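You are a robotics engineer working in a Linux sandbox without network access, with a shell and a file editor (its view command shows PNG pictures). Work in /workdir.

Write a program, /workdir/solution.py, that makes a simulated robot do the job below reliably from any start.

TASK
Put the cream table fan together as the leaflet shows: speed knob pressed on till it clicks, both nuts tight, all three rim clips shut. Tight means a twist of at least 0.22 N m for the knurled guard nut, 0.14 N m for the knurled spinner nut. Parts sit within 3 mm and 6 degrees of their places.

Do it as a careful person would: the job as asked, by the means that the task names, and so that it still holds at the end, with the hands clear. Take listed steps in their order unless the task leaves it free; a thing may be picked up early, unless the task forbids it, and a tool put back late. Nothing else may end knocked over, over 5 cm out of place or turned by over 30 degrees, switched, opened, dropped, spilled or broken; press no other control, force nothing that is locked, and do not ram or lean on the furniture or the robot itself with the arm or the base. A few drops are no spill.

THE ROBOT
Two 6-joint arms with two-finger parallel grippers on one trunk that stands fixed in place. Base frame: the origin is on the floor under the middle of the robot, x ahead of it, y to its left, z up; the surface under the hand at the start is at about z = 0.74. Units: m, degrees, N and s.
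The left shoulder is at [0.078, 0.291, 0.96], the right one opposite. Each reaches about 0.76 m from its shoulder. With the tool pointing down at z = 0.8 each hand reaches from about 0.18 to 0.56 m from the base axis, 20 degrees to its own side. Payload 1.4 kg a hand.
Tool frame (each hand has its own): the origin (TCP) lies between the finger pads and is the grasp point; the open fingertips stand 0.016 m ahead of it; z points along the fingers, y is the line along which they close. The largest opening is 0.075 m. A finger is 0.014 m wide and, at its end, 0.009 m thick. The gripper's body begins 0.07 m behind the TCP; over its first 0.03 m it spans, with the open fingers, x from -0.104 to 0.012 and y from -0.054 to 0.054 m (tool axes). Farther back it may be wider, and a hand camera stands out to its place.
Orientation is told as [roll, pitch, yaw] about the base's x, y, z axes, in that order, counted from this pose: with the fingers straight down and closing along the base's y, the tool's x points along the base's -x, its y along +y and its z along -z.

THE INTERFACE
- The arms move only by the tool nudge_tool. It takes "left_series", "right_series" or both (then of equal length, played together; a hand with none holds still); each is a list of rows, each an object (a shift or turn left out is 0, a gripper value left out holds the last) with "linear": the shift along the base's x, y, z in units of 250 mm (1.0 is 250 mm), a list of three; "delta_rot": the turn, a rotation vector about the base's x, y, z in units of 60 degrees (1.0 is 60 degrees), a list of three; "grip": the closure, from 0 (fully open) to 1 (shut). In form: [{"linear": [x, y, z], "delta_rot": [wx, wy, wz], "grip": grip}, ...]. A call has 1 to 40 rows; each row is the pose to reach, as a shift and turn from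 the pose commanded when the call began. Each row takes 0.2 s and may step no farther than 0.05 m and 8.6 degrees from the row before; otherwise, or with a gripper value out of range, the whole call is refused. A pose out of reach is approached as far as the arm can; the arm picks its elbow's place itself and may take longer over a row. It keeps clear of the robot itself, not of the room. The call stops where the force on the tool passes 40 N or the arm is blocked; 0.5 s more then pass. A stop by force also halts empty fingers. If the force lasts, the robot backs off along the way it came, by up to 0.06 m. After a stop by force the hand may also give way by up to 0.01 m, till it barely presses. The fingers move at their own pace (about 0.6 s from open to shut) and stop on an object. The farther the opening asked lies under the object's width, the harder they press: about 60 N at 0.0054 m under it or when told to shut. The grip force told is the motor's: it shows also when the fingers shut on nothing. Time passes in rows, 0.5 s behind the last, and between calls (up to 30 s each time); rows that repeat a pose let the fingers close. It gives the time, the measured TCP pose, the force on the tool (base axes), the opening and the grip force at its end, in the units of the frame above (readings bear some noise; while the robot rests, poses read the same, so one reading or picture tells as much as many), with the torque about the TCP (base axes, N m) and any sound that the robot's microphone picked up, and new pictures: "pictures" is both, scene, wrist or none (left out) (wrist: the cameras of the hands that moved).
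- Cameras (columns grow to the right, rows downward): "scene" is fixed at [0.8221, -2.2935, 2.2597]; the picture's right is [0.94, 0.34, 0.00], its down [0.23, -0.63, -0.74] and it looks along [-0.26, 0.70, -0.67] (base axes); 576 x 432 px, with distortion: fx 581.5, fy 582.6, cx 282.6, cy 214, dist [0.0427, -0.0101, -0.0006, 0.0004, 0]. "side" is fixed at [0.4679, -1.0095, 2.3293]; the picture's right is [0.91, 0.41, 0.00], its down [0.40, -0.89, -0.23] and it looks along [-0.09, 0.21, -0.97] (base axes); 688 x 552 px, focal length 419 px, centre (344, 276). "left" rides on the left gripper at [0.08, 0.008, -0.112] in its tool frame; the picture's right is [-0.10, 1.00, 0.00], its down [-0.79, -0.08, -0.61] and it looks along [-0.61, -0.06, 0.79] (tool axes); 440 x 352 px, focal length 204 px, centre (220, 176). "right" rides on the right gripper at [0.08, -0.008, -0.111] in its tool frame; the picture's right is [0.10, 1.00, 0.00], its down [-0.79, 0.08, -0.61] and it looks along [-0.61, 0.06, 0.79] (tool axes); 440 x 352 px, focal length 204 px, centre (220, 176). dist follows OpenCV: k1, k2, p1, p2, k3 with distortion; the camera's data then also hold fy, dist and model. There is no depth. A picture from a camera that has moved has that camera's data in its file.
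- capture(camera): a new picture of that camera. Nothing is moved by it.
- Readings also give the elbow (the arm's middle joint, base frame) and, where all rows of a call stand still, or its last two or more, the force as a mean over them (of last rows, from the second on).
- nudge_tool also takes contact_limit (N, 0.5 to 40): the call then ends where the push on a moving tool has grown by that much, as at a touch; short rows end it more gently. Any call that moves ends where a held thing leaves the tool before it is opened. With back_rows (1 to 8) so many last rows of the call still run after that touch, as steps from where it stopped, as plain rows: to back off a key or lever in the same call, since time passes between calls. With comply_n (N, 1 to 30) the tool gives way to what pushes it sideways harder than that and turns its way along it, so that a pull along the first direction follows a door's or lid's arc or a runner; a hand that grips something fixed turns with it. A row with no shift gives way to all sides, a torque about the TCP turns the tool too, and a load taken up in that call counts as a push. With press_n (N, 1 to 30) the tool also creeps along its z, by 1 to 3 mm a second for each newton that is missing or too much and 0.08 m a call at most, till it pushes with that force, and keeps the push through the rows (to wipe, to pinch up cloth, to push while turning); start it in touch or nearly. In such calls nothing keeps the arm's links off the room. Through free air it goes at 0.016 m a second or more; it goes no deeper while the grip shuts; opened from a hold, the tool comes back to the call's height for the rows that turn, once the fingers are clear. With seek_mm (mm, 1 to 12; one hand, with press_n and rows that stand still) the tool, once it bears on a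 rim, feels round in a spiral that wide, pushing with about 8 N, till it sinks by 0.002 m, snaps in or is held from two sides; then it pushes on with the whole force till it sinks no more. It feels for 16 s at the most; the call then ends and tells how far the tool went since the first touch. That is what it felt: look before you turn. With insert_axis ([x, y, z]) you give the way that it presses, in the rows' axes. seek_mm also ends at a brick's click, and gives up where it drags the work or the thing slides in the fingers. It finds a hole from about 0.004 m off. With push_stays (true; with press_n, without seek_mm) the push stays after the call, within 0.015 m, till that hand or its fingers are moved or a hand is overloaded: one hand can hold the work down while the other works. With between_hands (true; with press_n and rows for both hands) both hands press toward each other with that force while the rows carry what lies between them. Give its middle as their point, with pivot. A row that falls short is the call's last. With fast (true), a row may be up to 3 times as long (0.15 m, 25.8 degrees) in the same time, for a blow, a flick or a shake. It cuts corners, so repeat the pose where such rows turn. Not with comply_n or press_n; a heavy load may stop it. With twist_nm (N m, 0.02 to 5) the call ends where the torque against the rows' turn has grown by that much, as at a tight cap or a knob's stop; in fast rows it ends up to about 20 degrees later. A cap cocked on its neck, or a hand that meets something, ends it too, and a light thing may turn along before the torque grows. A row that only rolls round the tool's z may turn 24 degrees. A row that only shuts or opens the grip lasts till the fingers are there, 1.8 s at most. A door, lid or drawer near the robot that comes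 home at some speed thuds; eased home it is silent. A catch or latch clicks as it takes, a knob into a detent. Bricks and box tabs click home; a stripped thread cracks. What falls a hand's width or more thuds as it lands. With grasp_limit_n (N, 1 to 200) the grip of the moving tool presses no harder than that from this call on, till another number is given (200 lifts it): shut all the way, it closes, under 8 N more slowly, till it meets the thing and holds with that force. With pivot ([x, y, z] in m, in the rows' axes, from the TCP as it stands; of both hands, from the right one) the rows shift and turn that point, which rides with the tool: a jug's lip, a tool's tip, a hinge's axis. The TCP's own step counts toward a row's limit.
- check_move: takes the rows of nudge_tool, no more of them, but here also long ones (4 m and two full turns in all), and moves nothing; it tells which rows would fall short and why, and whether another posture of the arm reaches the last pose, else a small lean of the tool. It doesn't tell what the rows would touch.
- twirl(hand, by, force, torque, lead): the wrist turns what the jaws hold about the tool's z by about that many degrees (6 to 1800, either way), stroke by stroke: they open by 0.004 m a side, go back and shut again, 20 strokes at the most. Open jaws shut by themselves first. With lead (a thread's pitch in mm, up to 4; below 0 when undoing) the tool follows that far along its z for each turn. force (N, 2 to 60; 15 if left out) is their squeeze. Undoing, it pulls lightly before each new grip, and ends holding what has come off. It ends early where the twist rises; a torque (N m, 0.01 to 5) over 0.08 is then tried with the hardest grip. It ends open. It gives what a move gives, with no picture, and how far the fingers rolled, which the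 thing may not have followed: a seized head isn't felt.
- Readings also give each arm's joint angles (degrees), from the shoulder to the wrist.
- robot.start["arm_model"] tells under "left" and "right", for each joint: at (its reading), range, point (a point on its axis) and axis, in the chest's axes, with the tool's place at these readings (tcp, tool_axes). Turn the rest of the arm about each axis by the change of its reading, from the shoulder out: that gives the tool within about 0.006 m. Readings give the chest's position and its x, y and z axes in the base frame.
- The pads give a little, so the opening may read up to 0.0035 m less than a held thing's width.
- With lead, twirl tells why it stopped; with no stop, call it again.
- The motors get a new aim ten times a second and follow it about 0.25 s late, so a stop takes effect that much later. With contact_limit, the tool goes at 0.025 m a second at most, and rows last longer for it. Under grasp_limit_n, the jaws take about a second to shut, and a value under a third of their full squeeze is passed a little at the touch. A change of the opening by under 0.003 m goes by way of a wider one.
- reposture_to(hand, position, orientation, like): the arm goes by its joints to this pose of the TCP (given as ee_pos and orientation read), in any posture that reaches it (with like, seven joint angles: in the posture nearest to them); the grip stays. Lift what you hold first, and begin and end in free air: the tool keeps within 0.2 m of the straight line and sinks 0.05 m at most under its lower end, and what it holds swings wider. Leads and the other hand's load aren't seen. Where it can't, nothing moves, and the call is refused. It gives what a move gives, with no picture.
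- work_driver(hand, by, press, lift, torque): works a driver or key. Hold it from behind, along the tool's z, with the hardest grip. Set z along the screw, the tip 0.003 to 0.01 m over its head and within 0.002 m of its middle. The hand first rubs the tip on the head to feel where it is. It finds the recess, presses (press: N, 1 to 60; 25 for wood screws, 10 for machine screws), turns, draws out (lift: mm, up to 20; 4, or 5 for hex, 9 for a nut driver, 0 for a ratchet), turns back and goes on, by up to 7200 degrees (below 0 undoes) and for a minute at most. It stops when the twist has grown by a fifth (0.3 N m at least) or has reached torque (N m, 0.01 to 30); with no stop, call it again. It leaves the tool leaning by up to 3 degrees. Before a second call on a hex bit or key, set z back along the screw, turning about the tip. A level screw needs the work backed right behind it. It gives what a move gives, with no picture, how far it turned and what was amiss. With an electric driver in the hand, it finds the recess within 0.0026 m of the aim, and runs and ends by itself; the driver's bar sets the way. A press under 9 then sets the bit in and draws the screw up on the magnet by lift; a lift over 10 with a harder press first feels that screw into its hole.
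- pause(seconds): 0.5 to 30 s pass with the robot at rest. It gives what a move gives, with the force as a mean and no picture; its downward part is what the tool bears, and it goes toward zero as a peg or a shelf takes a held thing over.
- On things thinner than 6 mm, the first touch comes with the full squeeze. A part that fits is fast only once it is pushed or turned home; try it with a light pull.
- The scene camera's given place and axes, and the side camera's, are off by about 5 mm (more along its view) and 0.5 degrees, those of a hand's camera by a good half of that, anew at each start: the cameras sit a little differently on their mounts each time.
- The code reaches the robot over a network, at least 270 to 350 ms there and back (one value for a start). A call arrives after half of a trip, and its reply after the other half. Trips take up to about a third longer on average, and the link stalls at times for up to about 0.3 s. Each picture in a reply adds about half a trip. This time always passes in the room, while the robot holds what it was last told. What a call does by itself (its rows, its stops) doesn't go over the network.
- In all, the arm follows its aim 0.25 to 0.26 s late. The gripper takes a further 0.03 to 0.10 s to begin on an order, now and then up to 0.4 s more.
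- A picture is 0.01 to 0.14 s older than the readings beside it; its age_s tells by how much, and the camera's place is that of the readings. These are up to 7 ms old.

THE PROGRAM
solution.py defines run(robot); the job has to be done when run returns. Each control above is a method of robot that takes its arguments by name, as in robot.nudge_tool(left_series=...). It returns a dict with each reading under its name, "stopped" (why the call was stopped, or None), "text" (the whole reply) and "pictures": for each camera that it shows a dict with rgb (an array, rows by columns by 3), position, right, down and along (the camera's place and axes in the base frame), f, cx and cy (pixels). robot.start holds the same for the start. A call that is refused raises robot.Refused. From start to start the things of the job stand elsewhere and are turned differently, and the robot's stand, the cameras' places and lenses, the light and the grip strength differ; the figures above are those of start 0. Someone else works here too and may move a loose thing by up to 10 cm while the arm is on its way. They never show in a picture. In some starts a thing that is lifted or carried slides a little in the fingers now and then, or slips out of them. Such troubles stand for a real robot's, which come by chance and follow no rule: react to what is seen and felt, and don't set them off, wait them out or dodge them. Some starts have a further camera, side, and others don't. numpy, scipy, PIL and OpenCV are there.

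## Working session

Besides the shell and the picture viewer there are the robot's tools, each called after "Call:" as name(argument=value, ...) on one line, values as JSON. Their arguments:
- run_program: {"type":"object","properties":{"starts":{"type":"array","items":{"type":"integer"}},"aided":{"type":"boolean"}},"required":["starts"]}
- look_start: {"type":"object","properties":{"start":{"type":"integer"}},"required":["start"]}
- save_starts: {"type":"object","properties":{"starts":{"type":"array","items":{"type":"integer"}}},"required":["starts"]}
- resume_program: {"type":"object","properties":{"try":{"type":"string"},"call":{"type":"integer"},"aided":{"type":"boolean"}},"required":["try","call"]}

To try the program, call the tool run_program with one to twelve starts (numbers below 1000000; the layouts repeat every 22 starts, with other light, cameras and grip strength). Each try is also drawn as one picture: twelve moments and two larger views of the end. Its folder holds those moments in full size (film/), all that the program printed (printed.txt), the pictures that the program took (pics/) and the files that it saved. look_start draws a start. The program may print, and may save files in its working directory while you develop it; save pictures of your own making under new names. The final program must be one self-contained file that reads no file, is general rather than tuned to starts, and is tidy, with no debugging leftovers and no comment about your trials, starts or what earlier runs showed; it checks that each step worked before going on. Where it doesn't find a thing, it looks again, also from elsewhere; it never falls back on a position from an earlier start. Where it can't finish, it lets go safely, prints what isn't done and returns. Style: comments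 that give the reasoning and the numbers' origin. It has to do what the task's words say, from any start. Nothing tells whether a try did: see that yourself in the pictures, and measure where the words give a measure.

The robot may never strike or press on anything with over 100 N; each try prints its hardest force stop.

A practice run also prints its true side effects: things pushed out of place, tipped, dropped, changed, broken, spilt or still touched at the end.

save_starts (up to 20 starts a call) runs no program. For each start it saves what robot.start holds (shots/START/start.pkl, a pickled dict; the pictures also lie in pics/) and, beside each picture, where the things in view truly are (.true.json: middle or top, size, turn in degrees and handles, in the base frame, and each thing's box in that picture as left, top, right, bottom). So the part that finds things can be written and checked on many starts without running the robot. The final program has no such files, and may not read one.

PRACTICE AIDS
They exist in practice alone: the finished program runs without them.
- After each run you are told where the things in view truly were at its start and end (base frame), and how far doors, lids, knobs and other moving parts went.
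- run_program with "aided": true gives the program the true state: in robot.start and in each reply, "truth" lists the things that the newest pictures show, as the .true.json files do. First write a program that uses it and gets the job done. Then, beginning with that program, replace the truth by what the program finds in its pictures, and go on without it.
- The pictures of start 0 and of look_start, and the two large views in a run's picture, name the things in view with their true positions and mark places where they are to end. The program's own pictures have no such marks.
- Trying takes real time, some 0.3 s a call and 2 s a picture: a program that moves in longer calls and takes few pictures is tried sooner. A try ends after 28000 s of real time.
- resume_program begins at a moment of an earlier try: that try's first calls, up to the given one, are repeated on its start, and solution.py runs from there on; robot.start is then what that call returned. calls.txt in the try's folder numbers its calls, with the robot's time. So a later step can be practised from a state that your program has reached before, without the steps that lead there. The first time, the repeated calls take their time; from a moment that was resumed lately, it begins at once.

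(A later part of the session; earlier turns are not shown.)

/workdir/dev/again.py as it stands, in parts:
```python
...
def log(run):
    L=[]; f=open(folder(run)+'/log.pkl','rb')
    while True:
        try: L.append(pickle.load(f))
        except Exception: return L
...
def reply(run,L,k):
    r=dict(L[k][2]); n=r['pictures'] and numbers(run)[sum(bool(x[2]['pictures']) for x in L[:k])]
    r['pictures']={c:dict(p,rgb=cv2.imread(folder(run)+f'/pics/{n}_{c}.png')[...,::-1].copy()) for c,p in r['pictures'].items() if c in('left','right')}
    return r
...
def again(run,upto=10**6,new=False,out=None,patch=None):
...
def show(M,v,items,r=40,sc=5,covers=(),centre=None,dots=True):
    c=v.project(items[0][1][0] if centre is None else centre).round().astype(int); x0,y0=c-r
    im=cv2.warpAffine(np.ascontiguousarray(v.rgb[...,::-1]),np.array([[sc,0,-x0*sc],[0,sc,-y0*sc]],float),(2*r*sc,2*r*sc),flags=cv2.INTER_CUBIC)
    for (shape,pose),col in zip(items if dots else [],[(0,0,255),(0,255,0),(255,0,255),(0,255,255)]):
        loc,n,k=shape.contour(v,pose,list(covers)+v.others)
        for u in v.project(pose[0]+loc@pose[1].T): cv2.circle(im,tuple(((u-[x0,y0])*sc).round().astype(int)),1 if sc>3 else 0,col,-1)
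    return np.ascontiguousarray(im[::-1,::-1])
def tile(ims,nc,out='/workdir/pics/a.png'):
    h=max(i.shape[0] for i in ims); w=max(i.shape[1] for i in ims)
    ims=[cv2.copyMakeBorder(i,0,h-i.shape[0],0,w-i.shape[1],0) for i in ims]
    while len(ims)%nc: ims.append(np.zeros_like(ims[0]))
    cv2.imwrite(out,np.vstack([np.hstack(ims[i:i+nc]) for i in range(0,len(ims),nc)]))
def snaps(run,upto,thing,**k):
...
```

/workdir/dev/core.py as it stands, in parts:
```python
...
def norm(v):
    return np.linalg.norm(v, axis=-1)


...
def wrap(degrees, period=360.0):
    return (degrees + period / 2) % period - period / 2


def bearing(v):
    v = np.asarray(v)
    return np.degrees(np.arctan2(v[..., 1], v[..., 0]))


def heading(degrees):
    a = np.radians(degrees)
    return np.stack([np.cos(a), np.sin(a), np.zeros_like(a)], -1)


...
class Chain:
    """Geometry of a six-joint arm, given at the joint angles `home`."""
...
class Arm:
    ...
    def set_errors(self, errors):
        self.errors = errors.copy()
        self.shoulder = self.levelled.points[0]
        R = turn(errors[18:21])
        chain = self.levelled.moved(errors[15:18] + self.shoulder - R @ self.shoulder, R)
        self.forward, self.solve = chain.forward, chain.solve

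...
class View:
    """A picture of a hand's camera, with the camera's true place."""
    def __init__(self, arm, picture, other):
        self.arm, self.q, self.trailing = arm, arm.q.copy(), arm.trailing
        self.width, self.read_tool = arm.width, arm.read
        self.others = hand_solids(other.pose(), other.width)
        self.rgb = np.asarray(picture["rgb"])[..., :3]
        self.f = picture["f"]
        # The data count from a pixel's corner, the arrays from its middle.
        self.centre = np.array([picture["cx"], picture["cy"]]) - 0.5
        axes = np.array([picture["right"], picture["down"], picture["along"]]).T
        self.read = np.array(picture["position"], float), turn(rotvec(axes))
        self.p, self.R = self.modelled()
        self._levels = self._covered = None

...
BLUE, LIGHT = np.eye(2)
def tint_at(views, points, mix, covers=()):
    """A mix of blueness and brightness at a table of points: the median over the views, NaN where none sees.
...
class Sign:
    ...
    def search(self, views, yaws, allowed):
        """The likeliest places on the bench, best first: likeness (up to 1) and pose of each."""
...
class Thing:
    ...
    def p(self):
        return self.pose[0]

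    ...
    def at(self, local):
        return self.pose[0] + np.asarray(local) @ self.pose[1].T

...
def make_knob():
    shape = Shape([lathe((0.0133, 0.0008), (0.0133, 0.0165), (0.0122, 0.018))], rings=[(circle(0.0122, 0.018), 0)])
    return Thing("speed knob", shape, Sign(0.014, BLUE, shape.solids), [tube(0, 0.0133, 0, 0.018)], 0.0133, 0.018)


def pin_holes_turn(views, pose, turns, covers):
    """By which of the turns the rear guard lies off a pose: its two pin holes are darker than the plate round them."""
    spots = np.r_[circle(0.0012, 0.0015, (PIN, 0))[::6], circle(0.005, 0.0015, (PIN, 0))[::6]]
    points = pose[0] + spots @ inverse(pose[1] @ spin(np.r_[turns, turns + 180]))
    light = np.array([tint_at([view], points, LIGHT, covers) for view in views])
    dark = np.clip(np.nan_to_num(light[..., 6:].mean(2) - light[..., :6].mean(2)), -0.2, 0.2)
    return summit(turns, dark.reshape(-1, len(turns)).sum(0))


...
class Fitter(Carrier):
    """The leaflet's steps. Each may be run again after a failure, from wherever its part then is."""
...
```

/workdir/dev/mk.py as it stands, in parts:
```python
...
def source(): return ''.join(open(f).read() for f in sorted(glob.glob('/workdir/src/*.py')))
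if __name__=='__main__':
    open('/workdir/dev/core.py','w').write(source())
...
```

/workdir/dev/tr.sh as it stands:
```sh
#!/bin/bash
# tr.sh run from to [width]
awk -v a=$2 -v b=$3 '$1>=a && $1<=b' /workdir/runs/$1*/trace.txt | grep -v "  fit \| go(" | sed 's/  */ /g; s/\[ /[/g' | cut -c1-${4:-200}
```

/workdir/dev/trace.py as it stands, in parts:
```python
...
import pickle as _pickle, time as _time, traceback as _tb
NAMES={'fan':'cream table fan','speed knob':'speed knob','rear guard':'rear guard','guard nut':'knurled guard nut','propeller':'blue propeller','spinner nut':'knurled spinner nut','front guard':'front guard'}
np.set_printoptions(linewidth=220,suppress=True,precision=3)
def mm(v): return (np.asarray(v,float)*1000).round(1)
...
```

```bash
cd /workdir && dev/tr.sh 027_start1 441 560 180 | grep -v "confirm(\|settle(\|watch(" | head -60; echo ...; dev/tr.sh 027_start1 560 790 180 | grep -v "confirm(\|settle(\|watch(\|grip(\|track_fan\|measure_nut" | awk 'NR<8 || NR>26'
```

```text
 475 1119 locate(guard nut,(v,v,v,v,v,v,v)) -> True [557.3 175.2 741.2] y-0.0 t0.0 
 475 1119 fit_guard_nut()
 475 1119 stroke_ease(guard nut,[0. 0. 0.151]) -> (100,{}) 
 475 1119 fetch(guard nut,{},None)
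 475 1119 pick(guard nut,Plan(1.49 left row7 way7 turn330))
 476 1123 grip(left,0.0682,30) -> {} w68.1 F0.1 
 479 1129 refit(guard nut,(v),(0.004,0.004,0.001,0,0,3),(8,6,4,3,2,1.5)) -> True [556.7 175.7 741.2] y-0.0 t0.0 err[-0.1 1.2 1.2] tt0 
 481 1131 refit(guard nut,(v),(0.002,0.002,0.001,0,0,3),(8,6,4,3,2,1.5)) -> True [557.2 176.3 741.2] y-0.0 t0.0 err[0.4 1.7 1.2] tt0 
 483 1135 grip(left,0,40) -> {} w43.1 F36.4 
 485 1137 track_load(left,(v)) -> None [555.8 176.9 778.3] y0.0 t0.4 err[0.9 2.3 2.3] tt0 
 485 1137 = -> Plan(1.49 left row7 way7 turn330) 
 485 1137 start_nut(left,([0. 0. 0.151],.),0.163,100,0.0638)
 485 1137 bring(left,([0. 0. 0.151],.),0.0638,0.0163)
 489 1151 align(left,([0. 0. 0.151],.),0.0638,True,0.002)
 491 1151 track_fan((v,v)) -> None [443.6 -53.6 741.5] y-44.1 t0.0 err[0.4 -1.2 1.5] y-0.7 tt0 
 491 1151 track_load(left,(v,v)) -> None [443.9 -52.7 949.3] y-73.9 t1.0 err[0.8 -1. 0.3] tt1 | on fan [-0.4 0.9 207.7] true [-0.5 0.5 209. ] y120 
 493 1156 align(left,([0. 0. 0.151],.),0.0163,True,0.0007)
 495 1156 track_fan((v,v)) -> None [443.8 -52.7 740.9] y-44.2 t0.0 err[0.6 -0.2 0.9] y-0.7 tt0 
 495 1156 track_load(left,(v,v)) -> None [443.5 -53.3 916.1] y-74.0 t0.4 err[1.4 -0.6 0.1] tt1 | on fan [0.2 -0.7 175.2] true [-0.6 -0.9 176. ] y120 
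 501 1165 = -> True 
 507 1184 swing(left,100) -> {} T[0.16, 0.1, 0.05] az-104 
 507 1184 lift_off(left,([0. 0. 0.151],.),0.0638)
 508 1186 = -> False 
 509 1187 = -> {} 
 511 1190 grip(left,0.0562) -> {} w56.0 F0.1 
 512 1190 track_fan((v)) -> None [443.6 -54.3 741.6] y-44.4 t0.0 err[0.4 -1.9 1.6] y-0.9 tt0 
 512 1190 refit(guard nut,(v),(0.0005,0.0005,0.002,2,2,0)) -> True [443.4 -54.3 899. ] y-0.0 t0.7 err[0.3 -1.6 0. ] tt0 | on fan [-0.2 -0.2 157.4] true [0.1 -0.3 159. ] y18 
 512 1190 measure_nut(left,guard nut,[0. 0. 0.151]) -> 0.006736 
 517 1202 grip(left,0,20) -> {} w43.8 F16.6 
 518 1209 swing(left,100) -> {} T[0.02, 0.05, 0.04] az-104 
 519 1210 grip(left,0.0562) -> {} w56.5 F0.0 
 520 1210 track_fan((v)) -> None [443.7 -53.7 741.3] y-44.2 t0.0 err[0.5 -1.3 1.3] y-0.7 tt0 
 520 1210 refit(guard nut,(v),(0.0005,0.0005,0.002,2,2,0)) -> True [443.5 -53.8 898.4] y0.0 t0.5 err[0.4 -1. -0.6] tt0 | on fan [-0.1 -0.2 157.1] true [0.1 -0.3 159. ] y-79 
 520 1210 measure_nut(left,guard nut,[0. 0. 0.151]) -> 0.006419 
 523 1218 grip(left,0,20) -> {} w44.4 F15.9 
 524 1227 swing(left,100) -> {} T[0.06, 0.17, 0.0] az-103 
 525 1228 grip(left,0.0562) -> {} w56.1 F0.1 
 526 1228 track_fan((v)) -> None [444. -53.3 741.5] y-44.0 t0.0 err[0.7 -0.9 1.5] y-0.5 tt0 
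 526 1228 refit(guard nut,(v),(0.0005,0.0005,0.002,2,2,0)) -> True [443.6 -53.3 898.3] y-0.0 t0.2 err[0.5 -0.6 0.3] tt0 | on fan [-0.2 -0.3 156.8] true [0.1 -0.3 158. ] y182 
 526 1228 measure_nut(left,guard nut,[0. 0. 0.151]) -> 0.006095 
 529 1237 grip(left,0,20) -> {} w44.0 F16.5 
 530 1246 swing(left,100) -> {} T[0.1, 0.17, 0.05] az-103 
 531 1247 grip(left,0.0562) -> {} w55.8 F0.1 
 532 1247 track_fan((v)) -> None [444. -53.3 741.4] y-43.9 t0.0 err[0.8 -0.8 1.4] y-0.5 tt0 
 532 1247 refit(guard nut,(v),(0.0005,0.0005,0.002,2,2,0)) -> True [443.8 -53.2 898. ] y0.0 t0.2 err[0.7 -0.4 -0. ] tt0 | on fan [-0.2 -0.1 156.5] true [0.1 -0.3 158. ] y82 
 532 1247 measure_nut(left,guard nut,[0. 0. 0.151]) -> 0.005844 
 535 1256 grip(left,0,20) -> {} w43.1 F16.5 
 536 1263 swing(left,100) -> {} T[0.01, 0.0, 0.02] az-104 
 537 1265 grip(left,0.0562) -> {} w56.0 F0.1 
 538 1265 track_fan((v)) -> None [443.8 -53.4 741.4] y-44.1 t0.0 err[0.6 -1. 1.4] y-0.7 tt0 
 538 1265 refit(guard nut,(v),(0.0005,0.0005,0.002,2,2,0)) -> True [443.5 -53.4 897.8] y0.0 t0.1 err[0.4 -0.7 -0.2] tt0 | on fan [-0.2 -0.2 156.4] true [0.1 -0.3 158. ] y-17 
 538 1265 measure_nut(left,guard nut,[0. 0. 0.151]) -> 0.005676 
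 541 1273 grip(left,0,20) -> {} w43.9 F16.6 
 542 1282 swing(left,100) -> {} T[-0.03, -0.08, 0.05] az-104 
 543 1283 grip(left,0.0562) -> {} w56.1 F0.0 
 544 1283 track_fan((v)) -> None [443.7 -53.6 741.6] y-44.1 t0.0 err[0.5 -1.2 1.6] y-0.7 tt0 
 544 1283 refit(guard nut,(v),(0.0005,0.0005,0.002,2,2,0)) -> True [443.3 -53.7 897.4] y-0.0 t0.2 err[0.2 -0.9 0.4] tt0 | on fan [-0.2 -0.3 155.8] true [0.1 -0.3 157. ] y-116 
 544 1283 measure_nut(left,guard nut,[0. 0. 0.151]) -> 0.00512 
 550 1296 grip(left,0,20) -> {} w44.1 F16.8 
 551 1304 swing(left,100) -> {} T[-0.05, -0.05, 0.02] az-104 
...
 560 1327 refit(guard nut,(v),(0.0005,0.0005,0.002,2,2,0)) -> True [443.6 -53.3 896.8] y0.0 t0.3 err[0.5 -0.6 -0.2] tt0 | on fan [-0.2 -0.2 155.3] true [0.1 -0.3 157. ] y45 
 564 1343 swing(left,100) -> {} T[0.03, -0.07, 0.04] az-103 
 566 1345 refit(guard nut,(v),(0.0005,0.0005,0.002,2,2,0)) -> True [443.3 -53.4 896.7] y-0.0 t0.4 err[0.2 -0.7 0.7] tt0 | on fan [-0.3 -0.4 155. ] true [0.1 -0.3 156. ] y-54 
 571 1363 swing(left,100) -> {} T[0.1, 0.23, 0.02] az-103 
 573 1364 refit(guard nut,(v),(0.0005,0.0005,0.002,2,2,0)) -> True [443.4 -54.1 896.2] y-0.0 t0.6 err[0.2 -1.3 0.2] tt0 | on fan [-0.2 -0.2 154.4] true [0.1 -0.3 156. ] y207 
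 577 1380 swing(left,100) -> {} T[-0.1, -0.23, 0.06] az-103 
 579 1382 refit(guard nut,(v),(0.0005,0.0005,0.002,2,2,0)) -> True [443.2 -53.9 896. ] y-0.0 t0.9 err[0.1 -1.2 0. ] tt0 | on fan [-0.2 -0.2 154.4] true [0.1 -0.3 156. ] y106 
 651 1569 refit(guard nut,(v),(0.0005,0.0005,0.002,2,2,0)) -> True [443.3 -54.2 892.5] y-0.0 t0.9 err[0.2 -1.4 0.5] tt0 | on fan [-0.1 -0.1 150.7] true [0.1 -0.3 152. ] y193 
 656 1586 !! left stopped in row 17 (left hand): the torque grew by the amount asked; the commanded pose is now the measured one | stopped in row 17 (left hand): the torque grew by
 656 1586 swing(left,100) -> stopped T[0.07, -0.18, -0.07] az-79 
 658 1587 refit(guard nut,(v),(0.0005,0.0005,0.002,2,2,0)) -> True [443.3 -53.8 892.1] y-0.0 t0.2 err[0.2 -1.1 0.1] tt0 | on fan [0. -0.2 150.7] true [0.1 -0.3 152. ] y119 
 663 1601 !! left stopped in row 11 (left hand): the torque grew by the amount asked; the commanded pose is now the measured one | stopped in row 11 (left hand): the torque grew by
 663 1601 swing(left,50) -> stopped T[0.18, 0.0, -0.01] az-14 
 666 1604 refit(guard nut,(v),(0.0005,0.0005,0.002,2,2,0)) -> True [443.1 -53.4 891.8] y0.0 t0.7 err[0. -0.7 -0.2] tt0 | on fan [0. -0. 150.5] true [0.1 -0.3 152. ] y107 
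 667 1606 fit_propeller()
 667 1606 fetch(propeller,{},None)
 667 1606 plan_drag(f) -> (2.11,left,.,[0.607 -0.005 0.751],[0.544 0.109 0.751]) cpu4
 667 1606 drag(left,.,[0.607 -0.005 0.751],[0.544 0.109 0.751])
 672 1621 refit(propeller,(v),(0.004,0.004,0.001,0,0,3),(8,6,4,3,2,1.5)) -> True [660.7 -20.1 740.2] y43.4 t0.0 err[-4.3 0.1 0.2] y-0.2 tt0 
 678 1635 find_again(propeller)
 686 1655 locate(propeller,(v,v)) -> True [647.1 -3.9 739.9] y38.7 t0.0 
 686 1655 plan_drag(f) -> (2.095,left,.,[0.595 0.016 0.751],[0.551 0.071 0.751]) cpu4
 686 1655 drag(left,.,[0.595 0.016 0.751],[0.551 0.071 0.751])
 689 1666 refit(propeller,(v),(0.004,0.004,0.001,0,0,3),(8,6,4,3,2,1.5)) -> True [646.9 -4.1 739.9] y38.8 t0.0 err[-4.4 0.8 -0.1] y0.2 tt0 
 695 1678 find_again(propeller)
 714 1714 locate(propeller,(v,v,v,v)) -> True [611.3 38.3 740.3] y38.5 t0.0 
 714 1714 pick(propeller,Plan(2.10 left row7 way31 turn20))
 718 1723 refit(propeller,(v),(0.004,0.004,0.001,0,0,3),(8,6,4,3,2,1.5)) -> True [611.4 37.9 740.3] y38.6 t0.0 err[-5. 1. 0.3] y0.0 tt0 
 720 1725 refit(propeller,(v),(0.002,0.002,0.001,0,0,3),(8,6,4,3,2,1.5)) -> True [611.3 38.1 740.1] y38.7 t0.0 err[-5.1 1.2 0.1] y0.1 tt0 
 727 1736 track_load(left,(v)) -> None [608.9 38.2 776.4] y34.3 t2.4 err[-6.5 2.2 4.4] y0.7 tt2 
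 727 1736 = -> Plan(2.10 left row7 way31 turn20) cpu13
 727 1736 bring(left,([0. 0. 0.169],.),0.0495,0.0375)
 731 1747 align(left,([0. 0. 0.169],.),0.0495,True,0.002)
 733 1747 track_load(left,(v,v)) -> None [444.8 -54.4 953.8] y-20.9 t1.1 err[-2.3 2.5 4.8] y-0.4 tt2 | on fan [1.2 0.4 212.2] true [5.8 -0.6 209. ] y23 
 737 1754 align(left,([0. 0. 0.169],.),0.0375,True,0.0007)
 739 1754 track_load(left,(v,v)) -> None [442.5 -53.8 949.2] y-24.3 t0.7 err[-1.6 3. 2.2] y0.2 tt2 | on fan [-0.8 -1.3 208. ] true [3.6 -2.6 207. ] y19 
 747 1764 track_load(left,(v,v)) -> None [444.9 -54. 950.8] y-24.3 t0.2 err[-2.1 3.8 0.8] y0.1 tt1 | on fan [0.9 0.1 209.8] true [6.5 -1.3 210. ] y19 
 753 1773 = -> True 
 753 1773 lower(left,([0. 0. 0.169],.),0.0335,1.5)
 758 1783 = -> -0.001015 
 758 1783 finish(left,propeller,[0. 0. 0.169],True)
 763 1788 refit(propeller,(v,v),(0.001,0.001,0.003,2,2,3),(6,4,3,2,1.5)) -> True [443.3 -54.2 908.4] y-24.9 t0.3 err[-1.7 3.5 -0.6] y-0.5 tt0 | on fan [-0.2 -0.8 167.3] true [5. -2
 763 1788 seated(propeller,[0. 0. 0.169],(v,v)) -> True 
 763 1788 fit_spinner()
 763 1788 stroke_ease(spinner nut,[0. 0. 0.195]) -> (100,{}) 
 763 1788 fetch(spinner nut,{},None)
 763 1788 pick(spinner nut,Plan(1.90 right row8 way3 turn90))
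 769 1803 refit(spinner nut,(v),(0.004,0.004,0.001,0,0,3),(8,6,4,3,2,1.5)) -> True [355.1 250.4 739.8] y0.0 t0.0 err[-0.5 -0.1 -0.2] tt0 
 771 1805 refit(spinner nut,(v),(0.002,0.002,0.001,0,0,3),(8,6,4,3,2,1.5)) -> True [355.2 250.3 740. ] y0.0 t0.0 err[-0.4 -0.2 0. ] tt0 
 778 1816 track_load(right,(v)) -> None [353. 251.3 768.7] y-0.3 t0.1 err[0.3 -1.3 1.7] tt1 
 778 1816 = -> Plan(1.90 right row8 way3 turn90) 
 778 1816 start_nut(right,([0. 0. 0.195],.),0.2025,100,0.02)
 778 1816 bring(right,([0. 0. 0.195],.),0.02,0.012)
 782 1828 align(right,([0. 0. 0.195],.),0.02,True,0.002)
 784 1828 track_load(right,(v,v)) -> None [445.1 -51.2 951.6] y44.6 t1.4 err[-0.1 -1.4 -0.4] tt2 | on fan [-0.7 3. 210.4] true [-0.4 3.3 212. ] y-61 
 786 1832 align(right,([0. 0. 0.195],.),0.012,True,0.0007)
 788 1832 track_load(right,(v,v)) -> None [443.5 -53.9 952.3] y44.9 t0.4 err[0.4 -1.2 -1.7] tt1 | on fan [-0.3 -0. 211.4] true [0.1 -0.3 214. ] y-61 
 789 1834 = -> True 
```

View /workdir/runs/027_start1/film.png

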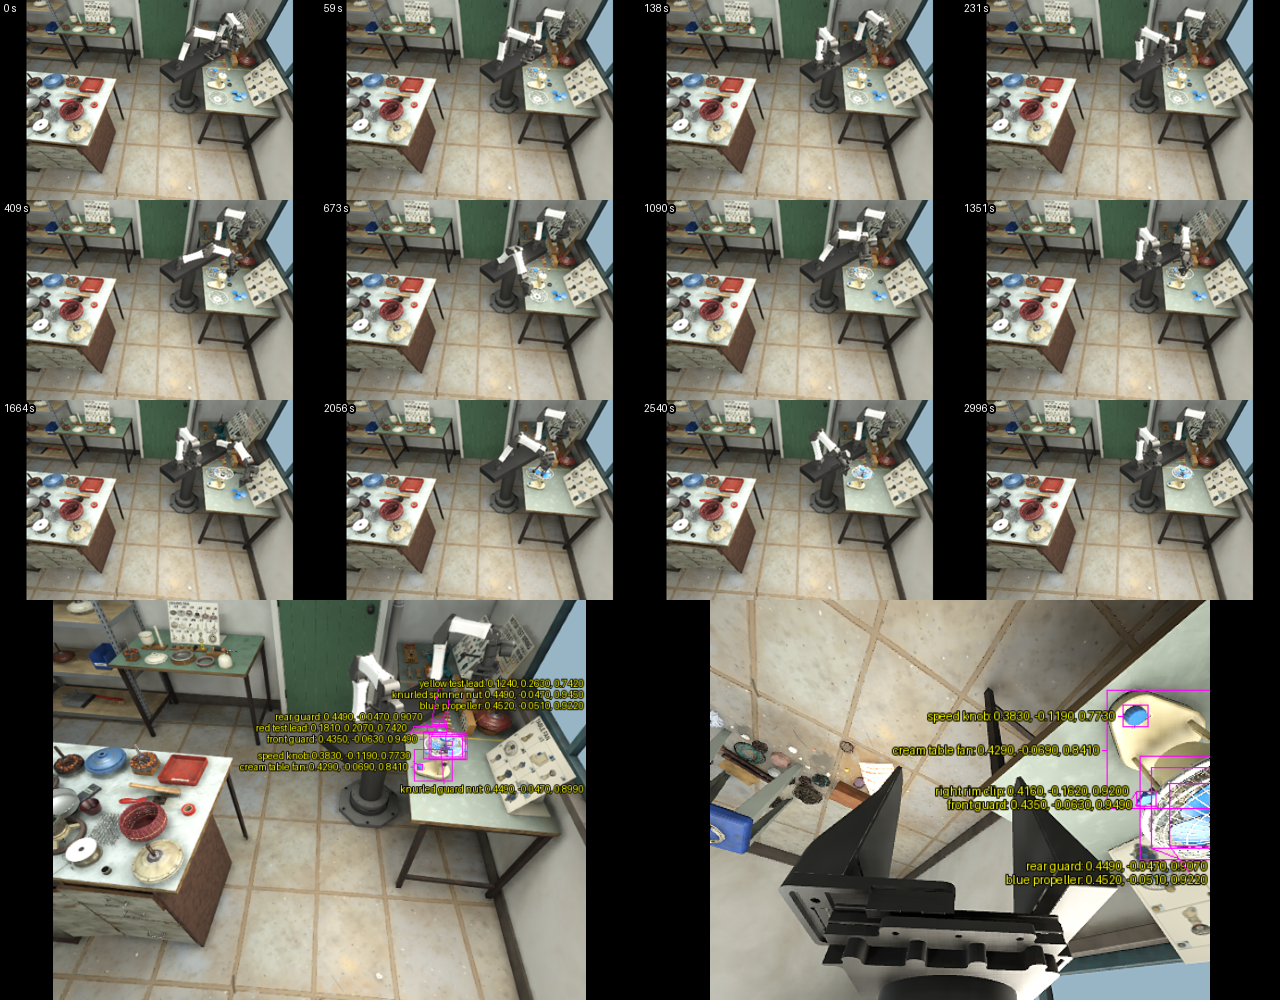

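```bash
cd /workdir && dev/tr.sh 027_start1 945 1100 200 | grep -v "confirm(\|watch(\|measure_nut\|XX go\|XX bring\|XX fetch" | head -90; awk '$1>=1035 && $1<=1075' runs/027_start1/trace.txt | grep "  fit" | cut -c1-100; python3 - <<'EOF'
import sys; sys.path.insert(0,'/workdir/dev')
from again import *
L=log('027_start1')
for k in (379,406,976,1002):
    n,kw,r=L[k]; h=[x for x in kw if 'series' in x][0]
    print(k,len(kw[h]),{x:kw[x] for x in kw if x!=h},[round(float(np.linalg.norm(x['linear'])*250)) for x in kw[h]],[round(float(np.linalg.norm(x['delta_rot'])*60)) for x in kw[h]],r[h[:-7]+'_grip_width'],r[h[:-7]+'_grasp_force'])
EOF
```

```text
 945 2248 grip(right,0,20) -> {} w30.6 F17.8 
 946 2256 swing(right,100) -> {} T[0.08, -0.02, 0.04] az-25 
 947 2258 grip(right,0.0422) -> {} w42.5 F0.0 
 948 2258 track_fan((v)) -> None [443.6 -53.6 741.2] y-44.0 t0.0 err[0.4 -1.2 1.2] y-0.5 tt0 
 948 2258 refit(spinner nut,(v),(0.0005,0.0005,0.002,2,2,0)) -> True [443.5 -54.1 933.4] y-0.0 t0.8 err[0.4 -1.3 -1.6] tt0 | on fan [0.2 -0.4 192.2] true [0.1 -0.3 195. ] y0 
 953 2268 settle(right,[0.442 -0.061 0.954],.) -> 0.0008941 
 954 2270 grip(right,0,20) -> {} w30.2 F17.2 
 955 2272 !! right stopped in row 3 (right hand): the torque grew by the amount asked; the commanded pose is now the measured one | stopped in row 3 (right hand): the torque grew by the amount asked; 
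 955 2272 swing(right,100) -> stopped T[0.12, 0.04, -0.05] az66 
 956 2274 grip(right,0.0422) -> {} w42.0 F0.1 
 957 2274 track_fan((v)) -> None [443.5 -54.8 741.1] y-43.9 t0.0 err[0.3 -2.4 1.1] y-0.5 tt0 
 957 2274 refit(spinner nut,(v),(0.0005,0.0005,0.002,2,2,0)) -> True [443.5 -55. 933.5] y-0.0 t0.7 err[0.4 -2.2 -1.5] tt0 | on fan [0.1 -0.1 192.4] true [0.1 -0.3 195. ] y-9 
 959 2277 settle(right,[0.442 -0.062 0.954],.) -> 0.0007339 
 960 2279 grip(right,0,50) -> {} w30.2 F45.8 
 962 2286 !! right stopped in row 14 (right hand): the torque grew by the amount asked; the commanded pose is now the measured one | stopped in row 14 (right hand): the torque grew by the amount asked
 962 2286 swing(right,50) -> stopped T[0.04, 0.08, -0.06] az59 
 964 2290 grip(right,0.0422) -> {} w42.1 F0.0 
 965 2290 track_fan((v)) -> None [443.5 -54.4 740.6] y-43.9 t0.0 err[0.3 -1.9 0.6] y-0.5 tt0 
 965 2290 refit(spinner nut,(v),(0.0005,0.0005,0.002,2,2,0)) -> True [443.4 -54.4 933.1] y-0.0 t1.2 err[0.3 -1.7 -1.9] tt0 | on fan [-0. -0. 192.5] true [0.1 -0.3 195. ] y-24 
 966 2292 fit_front_guard()
 966 2292 fetch(front guard,{},120)
 966 2292 pick(front guard,Plan(2.11 right row6 way33 turn120))
 967 2294 grip(right,0.0734,30) -> {} w73.3 F0.1 
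 971 2301 refit(front guard,(v),(0.004,0.004,0.001,0,0,3),(8,6,4,3,2,1.5)) -> True [286.2 77.4 740.8] y81.9 t0.0 err[-0.1 -0.8 0.8] y-1.6 tt0 
 973 2304 refit(front guard,(v),(0.002,0.002,0.001,0,0,3),(8,6,4,3,2,1.5)) -> True [286.3 77.1 740.5] y82.5 t0.0 err[-0. -1.1 0.5] y-1.0 tt0 
 974 2306 settle(right,[0.284 0.074 0.803],.) -> 0.0005953 
 975 2308 grip(right,0,50) -> {} w48.8 F47.2 
 976 2310 !! right stopped in row 5 (right hand): the held thing left the tool; the commanded pose is now the measured one | stopped in row 5 (right hand): the held thing left the tool; the commanded 
 976 2310 XX pick the front guard has slipped out of the fingers
 976 2310 XX fit_front_guard the front guard has slipped out of the fingers
 976 2310 clear_hands()
 978 2317 find_again(front guard)
 990 2353 locate(front guard,(v,v,v,v)) -> True [281.3 73.5 739.6] y84.3 t0.0 
 990 2353 fit_front_guard()
 990 2353 fetch(front guard,{},120)
 990 2353 pick(front guard,Plan(2.00 left row8 way15 turn240))
 991 2356 grip(left,0.0734,30) -> {} w73.8 F0.0 
 994 2362 refit(front guard,(v),(0.004,0.004,0.001,0,0,3),(8,6,4,3,2,1.5)) -> True [280.7 72.8 740.7] y84.1 t0.0 err[-0.6 -0.6 0.7] y0.5 tt0 
 996 2365 refit(front guard,(v),(0.002,0.002,0.001,0,0,3),(8,6,4,3,2,1.5)) -> True [281.2 72.8 740.7] y84.8 t0.0 err[0. -0.5 0.7] y1.2 tt0 
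1000 2371 settle(left,[0.285 0.079 0.803],.) -> 0.0009195 
1001 2373 grip(left,0,50) -> {} w48.7 F47.3 
1002 2375 !! left stopped in row 5 (left hand): the held thing left the tool; the commanded pose is now the measured one | stopped in row 5 (left hand): the held thing left the tool; the commanded pos
1002 2375 XX pick the front guard has slipped out of the fingers
1002 2375 XX fit_front_guard the front guard has slipped out of the fingers
1002 2375 clear_hands()
1004 2382 find_again(front guard)
1016 2418 locate(front guard,(v,v,v,v)) -> True [279.3 75. 739.8] y83.8 t0.0 
1016 2418 fit_front_guard()
1016 2418 fetch(front guard,{},120)
1016 2418 pick(front guard,Plan(1.99 right row8 way0 turn120))
1017 2421 grip(right,0.0734,30) -> {} w73.7 F0.2 
1020 2430 refit(front guard,(v),(0.004,0.004,0.001,0,0,3),(8,6,4,3,2,1.5)) -> True [279.5 73.6 741.1] y82.5 t0.0 err[0.2 -1.7 1.1] y-1.1 tt0 
1022 2432 refit(front guard,(v),(0.002,0.002,0.001,0,0,3),(8,6,4,3,2,1.5)) -> True [279.4 73.9 740.6] y83.0 t0.0 err[0.1 -1.5 0.6] y-0.6 tt0 
1026 2438 settle(right,[0.278 0.067 0.803],.) -> 0.0007264 
1027 2440 grip(right,0,50) -> {} w48.4 F48.0 
1029 2442 track_load(right,(v)) -> None [277.4 69.8 773.6] y82.4 t0.4 err[0.2 -1.6 3.6] y-0.2 tt1 
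1029 2442 = -> Plan(1.99 right row8 way0 turn120) 
1029 2442 bring(right,([0. 0. 0.181],.),0.0445,0.01)
1032 2455 align(right,([0. 0. 0.181],.),0.0445,True,0.002)
1034 2455 track_fan((v,v)) -> None [444.2 -53. 741. ] y-44.1 t0.0 err[1. -0.6 1. ] y-0.7 tt0 
1034 2455 track_load(right,(v,v)) -> None [442.7 -57.1 959.5] y89.7 t1.6 err[0.6 -2.4 4.5] y14.2 tt2 | on fan [1.8 -4. 218.5] true [0.7 -2.4 215. ] y-1 
1036 2459 settle(right,[0.441 -0.06 1.029],.) -> 0.001697 
1038 2459 track_fan((v,v)) -> None [443.8 -53.1 741.2] y-44.2 t0.0 err[0.6 -0.7 1.2] y-0.8 tt0 
1038 2459 track_load(right,(v,v)) -> None [443.1 -54. 965.4] y88.0 t0.3 err[1. -1.3 0.4] y26.5 tt1 | on fan [0.2 -1.1 224.3] true [-0.6 -0.9 225. ] y-15 
1039 2462 settle(right,[0.439 -0.06 1.029],.) -> 0.001116 
1040 2464 align(right,([0. 0. 0.181],.),0.01,True,0.0007)
1042 2464 XX track_fan the fan is not where it was
1042 2464 XX align the fan is not where it was
1042 2464 XX fit_front_guard the fan is not where it was
1042 2464 clear_hands()
1042 2464 lift_off(right,([-0. -0.001 0.193],.),0.03175)
1043 2468 = -> False 
1045 2471 grip(right,0.0734) -> {} w73.1 F0.1 
1050 2483 find_again(fan)
1065 2542 locate(fan,(v,v,v,v)) -> True [443.3 -53.3 740.6] y-43.8 t0.0 
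1065 2542 fit_front_guard()
1065 2542 fetch(front guard,{},120)
1065 2542 pick(front guard,Plan(2.09 left row7 way25 turn120))
1066 2546 grip(left,0.0734,30) -> {} w74.0 F0.1 
1069 2552 refit(front guard,(v),(0.004,0.004,0.001,0,0,3),(8,6,4,3,2,1.5)) -> False [438.3 -60.1 933.2] y74.9 t1.7 err[9.5 8.3 24.2] y27.3 tt6 | on fan [1.1 -8.4 192.5] true [0.4 -21.5 169. ] y-29 
1069 2552 XX confirm the front guard is not where it was
1069 2552 XX pick the front guard is not where it was
1069 2552 XX fit_front_guard the front guard is not where it was
1069 2552 clear_hands()
1071 2558 find_again(front guard)
1081 2587 locate(front guard,(v,v,v,v)) -> False [438.3 -60.1 933.2] y74.9 t1.7 
1038  2459         fit head 2 s0.73 [-0.4 -0.1  1.2] [ 0.  -0.  -0.1]
1038  2459         fit front guard 2 s0.77 [-0.1 -0.1 -0.1] [-0.1  0.3 -0.1]
1042  2464         fit head 2 s0.51 [ 0.1 -0.1  1. ] [ 0.  -0.   0.1]
1042  2464         fit head 2 s0.52 [ 0.1 -0.   1.1] [ 0.  -0.   0.1]
1065  2542     fit fan 4 s0.26 [ 0.7  2.7 -0.1] [0.  0.  6.4]
1065  2542     fit fan 4 s0.73 [-1.7 -3.3  0.6] [ 0.  -0.  -3.8]
1069  2552         fit front guard 1 s0.29 [ 0.6 -0.3 -2.4] [ 0.   0.  -0.1]
379 19 {} [17, 52, 87, 121, 156, 190, 222, 216, 211, 208, 207, 208, 211, 217, 226, 238, 252, 259, 259] [3, 8, 13, 19, 24, 30, 36, 41, 47, 53, 60, 67, 74, 81, 88, 95, 101, 105, 105] 0.0027 0.3
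406 15 {} [16, 49, 81, 114, 146, 173, 189, 208, 229, 252, 272, 293, 315, 326, 326] [1, 4, 7, 10, 13, 16, 17, 19, 23, 27, 28, 30, 33, 34, 34] 0.0061 0.1
976 5 {} [7, 21, 36, 43, 43] [0, 0, 1, 1, 1] 0.0018 0.0
1002 5 {} [7, 20, 33, 40, 40] [0, 0, 0, 0, 0] 0.0018 0.0
```

```bash
cd /workdir && export OMP_NUM_THREADS=1 OPENBLAS_NUM_THREADS=1 && cat > /tmp/t3.py <<'EOF'
import sys; sys.path.insert(0,'/workdir/dev')
from again import *
M,b,L=again('027_start1',55)
V=list(M.V.values()); np=M.np
x,y=np.meshgrid(np.arange(0.15,0.8,0.0025),np.arange(-0.4,0.4,0.0025),indexing='ij'); feet=np.stack([x,y,0*x+0.74],-1)
ims=[]
for t in (b.fan,b.spinner):
    im=M.tint_at(V,feet+t.sign.height*M.UP,t.sign.mix); im=np.nan_to_num(im-np.nanmedian(im))
    ims.append(cv2.resize(cv2.cvtColor(np.clip(128+im*400,0,255).astype('u1'),cv2.COLOR_GRAY2BGR)[::-1,::-1],None,fx=1.5,fy=1.5))
    print([(round(float(s),2),M.mm(p[0][:2]),round(float(M.bearing(p[1][:,0])))) for s,p in t.sign.search(V,np.arange(0,360,10.) if t is b.fan else [0.],lambda f:np.ones(len(f),bool))[:10]])
ims+=[np.ascontiguousarray(V[k].rgb[::-1,::-1,::-1]) for k in (0,3,6,16)]
tile(ims,3)
EOF
python3 /tmp/t3.py
```

```text
[(0.71, array([355., 535.]), -120), (0.63, array([322.5, 572.5]), 30), (0.59, array([442.5, -52.5]), 50), (0.56, array([857.5, 580. ]), -70), (0.54, array([490. , 582.5]), 0), (0.52, array([802.5, 572.5]), 90), (0.5, array([477.5, -92.5]), -140), (0.49, array([ 202.5, -347.5]), -20), (0.49, array([ 202.5, -375. ]), -160), (0.48, array([ 205. , -322.5]), -20)]
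[(0.66, array([205., 365.]), 0), (0.65, array([177.5, 395. ]), 0), (0.64, array([232.5, 337.5]), 0), (0.63, array([287.5, 277.5]), 0), (0.61, array([260. , 307.5]), 0), (0.6, array([162.5, 432.5]), 0), (0.53, array([157.5,  87.5]), 0), (0.52, array([372.5, 345. ]), 0), (0.51, array([387.5, 530. ]), 0), (0.51, array([ 470. , -547.5]), 0)]
```

View /workdir/pics/a.png

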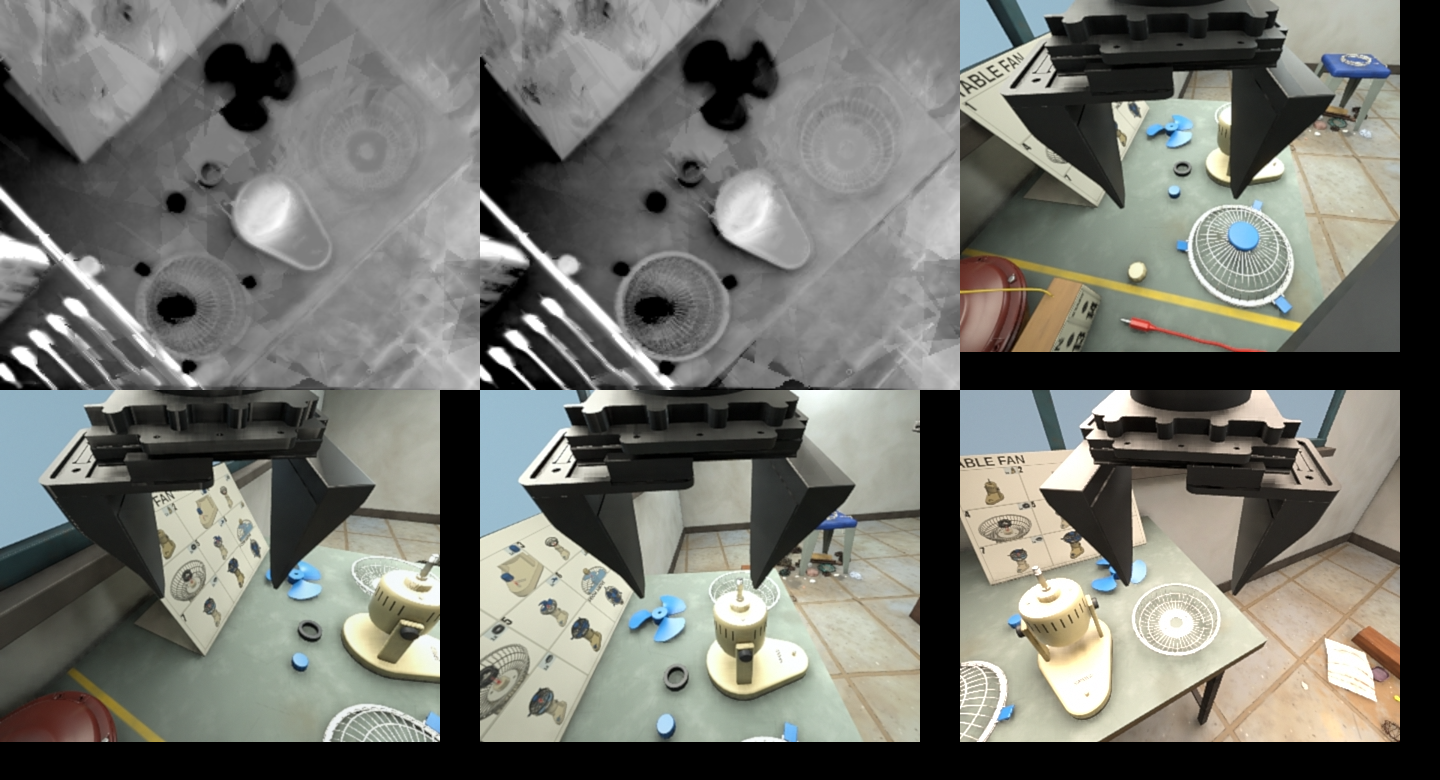

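```bash
cd /workdir && export OMP_NUM_THREADS=1 OPENBLAS_NUM_THREADS=1 && cat > dev/stock.py <<'EOF'
"cache the calibrated first survey of traced runs: python3 dev/stock.py run...; surveys() yields them"
import sys; sys.path.insert(0,'/workdir/dev')
from again import *
import core
def cache(run):
    class Done(Exception): pass
    keep={}
    def patch(M):
        def locate(s,thing,views,**k): keep['V']=views; raise Stop
        M.Fitter.locate=locate
    M,b,L=again(run,patch=patch)
    save(run,b,keep['V'],M.T.truth,L[0][2] and reply(run,L,0))
def save(run,b,V,truth,start):
    chain=lambda c:(c.home,c.limits,c.points,c.axes,c.tcp,c.frame)
    pickle.dump(dict(start=start,truth=truth,arms=[(chain(a.levelled),a.errors) for a in b.arms],
      views=[{**{k:x for k,x in v.__dict__.items() if k not in('arm','spots','looks','_levels','_covered')},'hand':v.arm.name} for v in V]),open(f'/workdir/dev/surveys/{run}.pkl','wb'))
NAMES={'fan':'cream table fan','speed knob':'speed knob','rear guard':'rear guard','guard nut':'knurled guard nut','propeller':'blue propeller','spinner nut':'knurled spinner nut','front guard':'front guard'}
def load(f):
    st=pickle.load(open(f,'rb'))
    class R: start=st['start']
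    b=core.Fitter(R)
    for a,(lv,e) in zip(b.arms,st['arms']): a.levelled=core.Chain(*lv); a.set_errors(e)
    V=[]
    for d in st['views']:
        v=core.View.__new__(core.View); v.__dict__.update(d); v._levels=v._covered=None; v.arm=getattr(b,d['hand']); V.append(v)
    T={}
    for t in b.things:
        x=st['truth'][NAMES[t.name]]; c=np.array(x['centre'])
        if t.name=='fan': c=c+0.03*core.heading(x['yaw']+90)
        T[t.name]=np.r_[c[:2],0.74],x['yaw']+6*(t.name=='propeller')
    return b,V,T
def surveys(pattern='*'):
    for f in sorted(glob.glob(f'/workdir/dev/surveys/{pattern}.pkl')): yield (os.path.basename(f)[:-4],*load(f))
if __name__=='__main__':
    for run in sys.argv[1:]: cache(run)
EOF
mkdir -p dev/surveys; python3 dev/stock.py 027_start0 027_start1
cat > /tmp/conv.py <<'EOF'
import sys; sys.path.insert(0,'/workdir/dev')
from stock import *
for k in range(44,55):
    st=pickle.load(open(f'/workdir/dev/cal/{k}.pkl','rb'))
    chain=lambda c:(c.home,c.limits,c.points,c.axes,c.tcp,c.frame)
    pickle.dump(dict(start=st['start'],truth=st['truth'],arms=[(chain(a[0]),a[1]) for a in st['arms']],views=[{k:x for k,x in v.items() if k not in('arm','spots','looks','_levels','_covered')} for v in st['views']]),open(f'/workdir/dev/surveys/026_start{k}.pkl','wb'))
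EOF
python3 /tmp/conv.py; ls dev/surveys
cat > /tmp/t4.py <<'EOF'
import sys; sys.path.insert(0,'/workdir/dev')
from stock import *
from core import *
ta=core.tint_at
for name,b,V,T in surveys():
    out=name[4:]
    for t,mixes in ((b.fan,[(0.3*LIGHT-BLUE,9),(0.3*LIGHT-BLUE,.2),(0.6*LIGHT-BLUE,.25)]),(b.spinner,[(0.5*LIGHT-BLUE,9),(0.5*LIGHT-BLUE,.3),(LIGHT-BLUE,.4),(LIGHT-0.5*BLUE,.4),(LIGHT-0.5*BLUE,9)])):
        out+=' |'
        for mix,c in mixes:
            def f(*a):
                im=ta(*a); return c*np.tanh((im-np.nanmedian(im))/c)
            core.tint_at=f; t.sign.mix=mix
            C=t.sign.search(V,np.arange(0,360,10.) if t is b.fan else [0.],lambda f:np.ones(len(f),bool))
            k=[i for i,(s,p) in enumerate(C) if norm((p[0]-T[t.name][0])[:2])<0.03]
            out+=' %s'%('--' if not k else '#%d %.2f'%(k[0],C[k[0]][0])+(' y%d'%wrap(bearing(C[k[0]][1][1][:,0])-T['fan'][1]) if t is b.fan else ''))+','
    print(out,flush=True)
EOF
python3 /tmp/t4.py
```

```text
026_start44.pkl
026_start45.pkl
026_start46.pkl
026_start47.pkl
026_start48.pkl
026_start49.pkl
026_start50.pkl
026_start51.pkl
026_start52.pkl
026_start53.pkl
026_start54.pkl
027_start0.pkl
027_start1.pkl
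start44 | #0 0.82 y1, #0 0.81 y1, #0 0.82 y1, | #0 0.84, #0 0.83, #0 0.85, #0 0.80, #0 0.82,
start45 | #3 0.55 y1, #1 0.54 y1, #1 0.59 y1, | #5 0.62, #5 0.59, #0 0.70, #0 0.75, #0 0.74,
start46 | #0 0.86 y0, #0 0.80 y0, #0 0.81 y0, | #0 0.88, #0 0.86, #0 0.85, #0 0.80, #0 0.79,
start47 | #1 0.60 y-5, #0 0.60 y-5, #0 0.70 y4, | #0 0.81, #0 0.81, #0 0.81, #0 0.77, #0 0.76,
start48 | #0 0.65 y-6, #0 0.64 y-6, #0 0.66 y-6, | #8 0.51, #7 0.54, #0 0.60, #0 0.65, #0 0.67,
start49 | #0 0.86 y-3, #0 0.86 y-3, #0 0.85 y-3, | #0 0.89, #0 0.89, #0 0.90, #0 0.87, #0 0.85,
start50 | #0 0.81 y0, #0 0.79 y0, #0 0.78 y0, | #0 0.79, #0 0.76, #0 0.73, #0 0.66, #0 0.73,
start51 | #0 0.68 y-3, #0 0.66 y-3, #0 0.71 y-3, | #0 0.72, #0 0.70, #0 0.78, #0 0.80, #0 0.80,
start52 | #0 0.60 y-5, #0 0.59 y-5, #0 0.67 y-5, | #9 0.53, #6 0.57, #0 0.68, #0 0.71, #0 0.73,
start53 | #0 0.63 y-2, #0 0.55 y-2, #0 0.51 y-2, | #0 0.87, #0 0.88, #0 0.87, #0 0.84, #0 0.83,
start54 | #0 0.78 y0, #0 0.77 y0, #0 0.77 y0, | #0 0.85, #0 0.84, #0 0.86, #0 0.80, #0 0.81,
start0 | #0 0.74 y1, #0 0.74 y1, #0 0.77 y1, | #0 0.85, #0 0.85, #0 0.85, #0 0.80, #0 0.79,
start1 | #2 0.59 y92, #0 0.58 y92, #0 0.70 y1, | #15 0.47, #5 0.54, #0 0.62, #0 0.71, #0 0.72,
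```

```bash
cd /workdir && export OMP_NUM_THREADS=1 OPENBLAS_NUM_THREADS=1 && cat > /tmp/t5.py <<'EOF'
import sys; sys.path.insert(0,'/workdir/dev')
from again import *
M,b,S=snaps('027_start1',1070,None)
pickle.dump([{**s,'shape':None,'fit':(s['fit'].pose,s['fit'].support),'views':[{**{k:x for k,x in v.__dict__.items() if k not in('arm','spots','looks','_levels')},'hand':v.arm.name} for v in s['views']],'held':s['held'] and s['held'].name} for s in S if len(s['views'])<7],open('/tmp/S1.pkl','wb'))
ims=[]
for s in S:
    if s['n'] in (1034,1038,1069) and s['name']=='front guard' or s['n']==1042 and len(ims)<6:
        print(s['n'],s['name'],s['fit'].support)
        for v in s['views']: ims.append(show(M,v,[(s['shape'],s['fit'].pose)],r=128,sc=2,covers=s['covers'],centre=b.fan.at([0,0,0.2])))
tile(ims,4)
EOF
time python3 /tmp/t5.py
```

```text
fit_knob: the fan is not where it was
fit_knob: the speed knob does not click
fit_guard_nut: the guard nut is not where it was
fit_guard_nut: the guard nut has slipped out of the fingers
fit_guard_nut: the guard nut has slipped out of the fingers
fit_front_guard: the front guard has slipped out of the fingers
fit_front_guard: the front guard has slipped out of the fingers
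fit_front_guard: the fan is not where it was
fit_front_guard: the front guard is not where it was
1034 front guard 0.7286914765906363
1038 front guard 0.7707317073170732
1042 fan 0.5123537061118335
1069 front guard 0.2850678733031674
real	3m49.790s
user	3m47.910s
sys	0m2.748s
```

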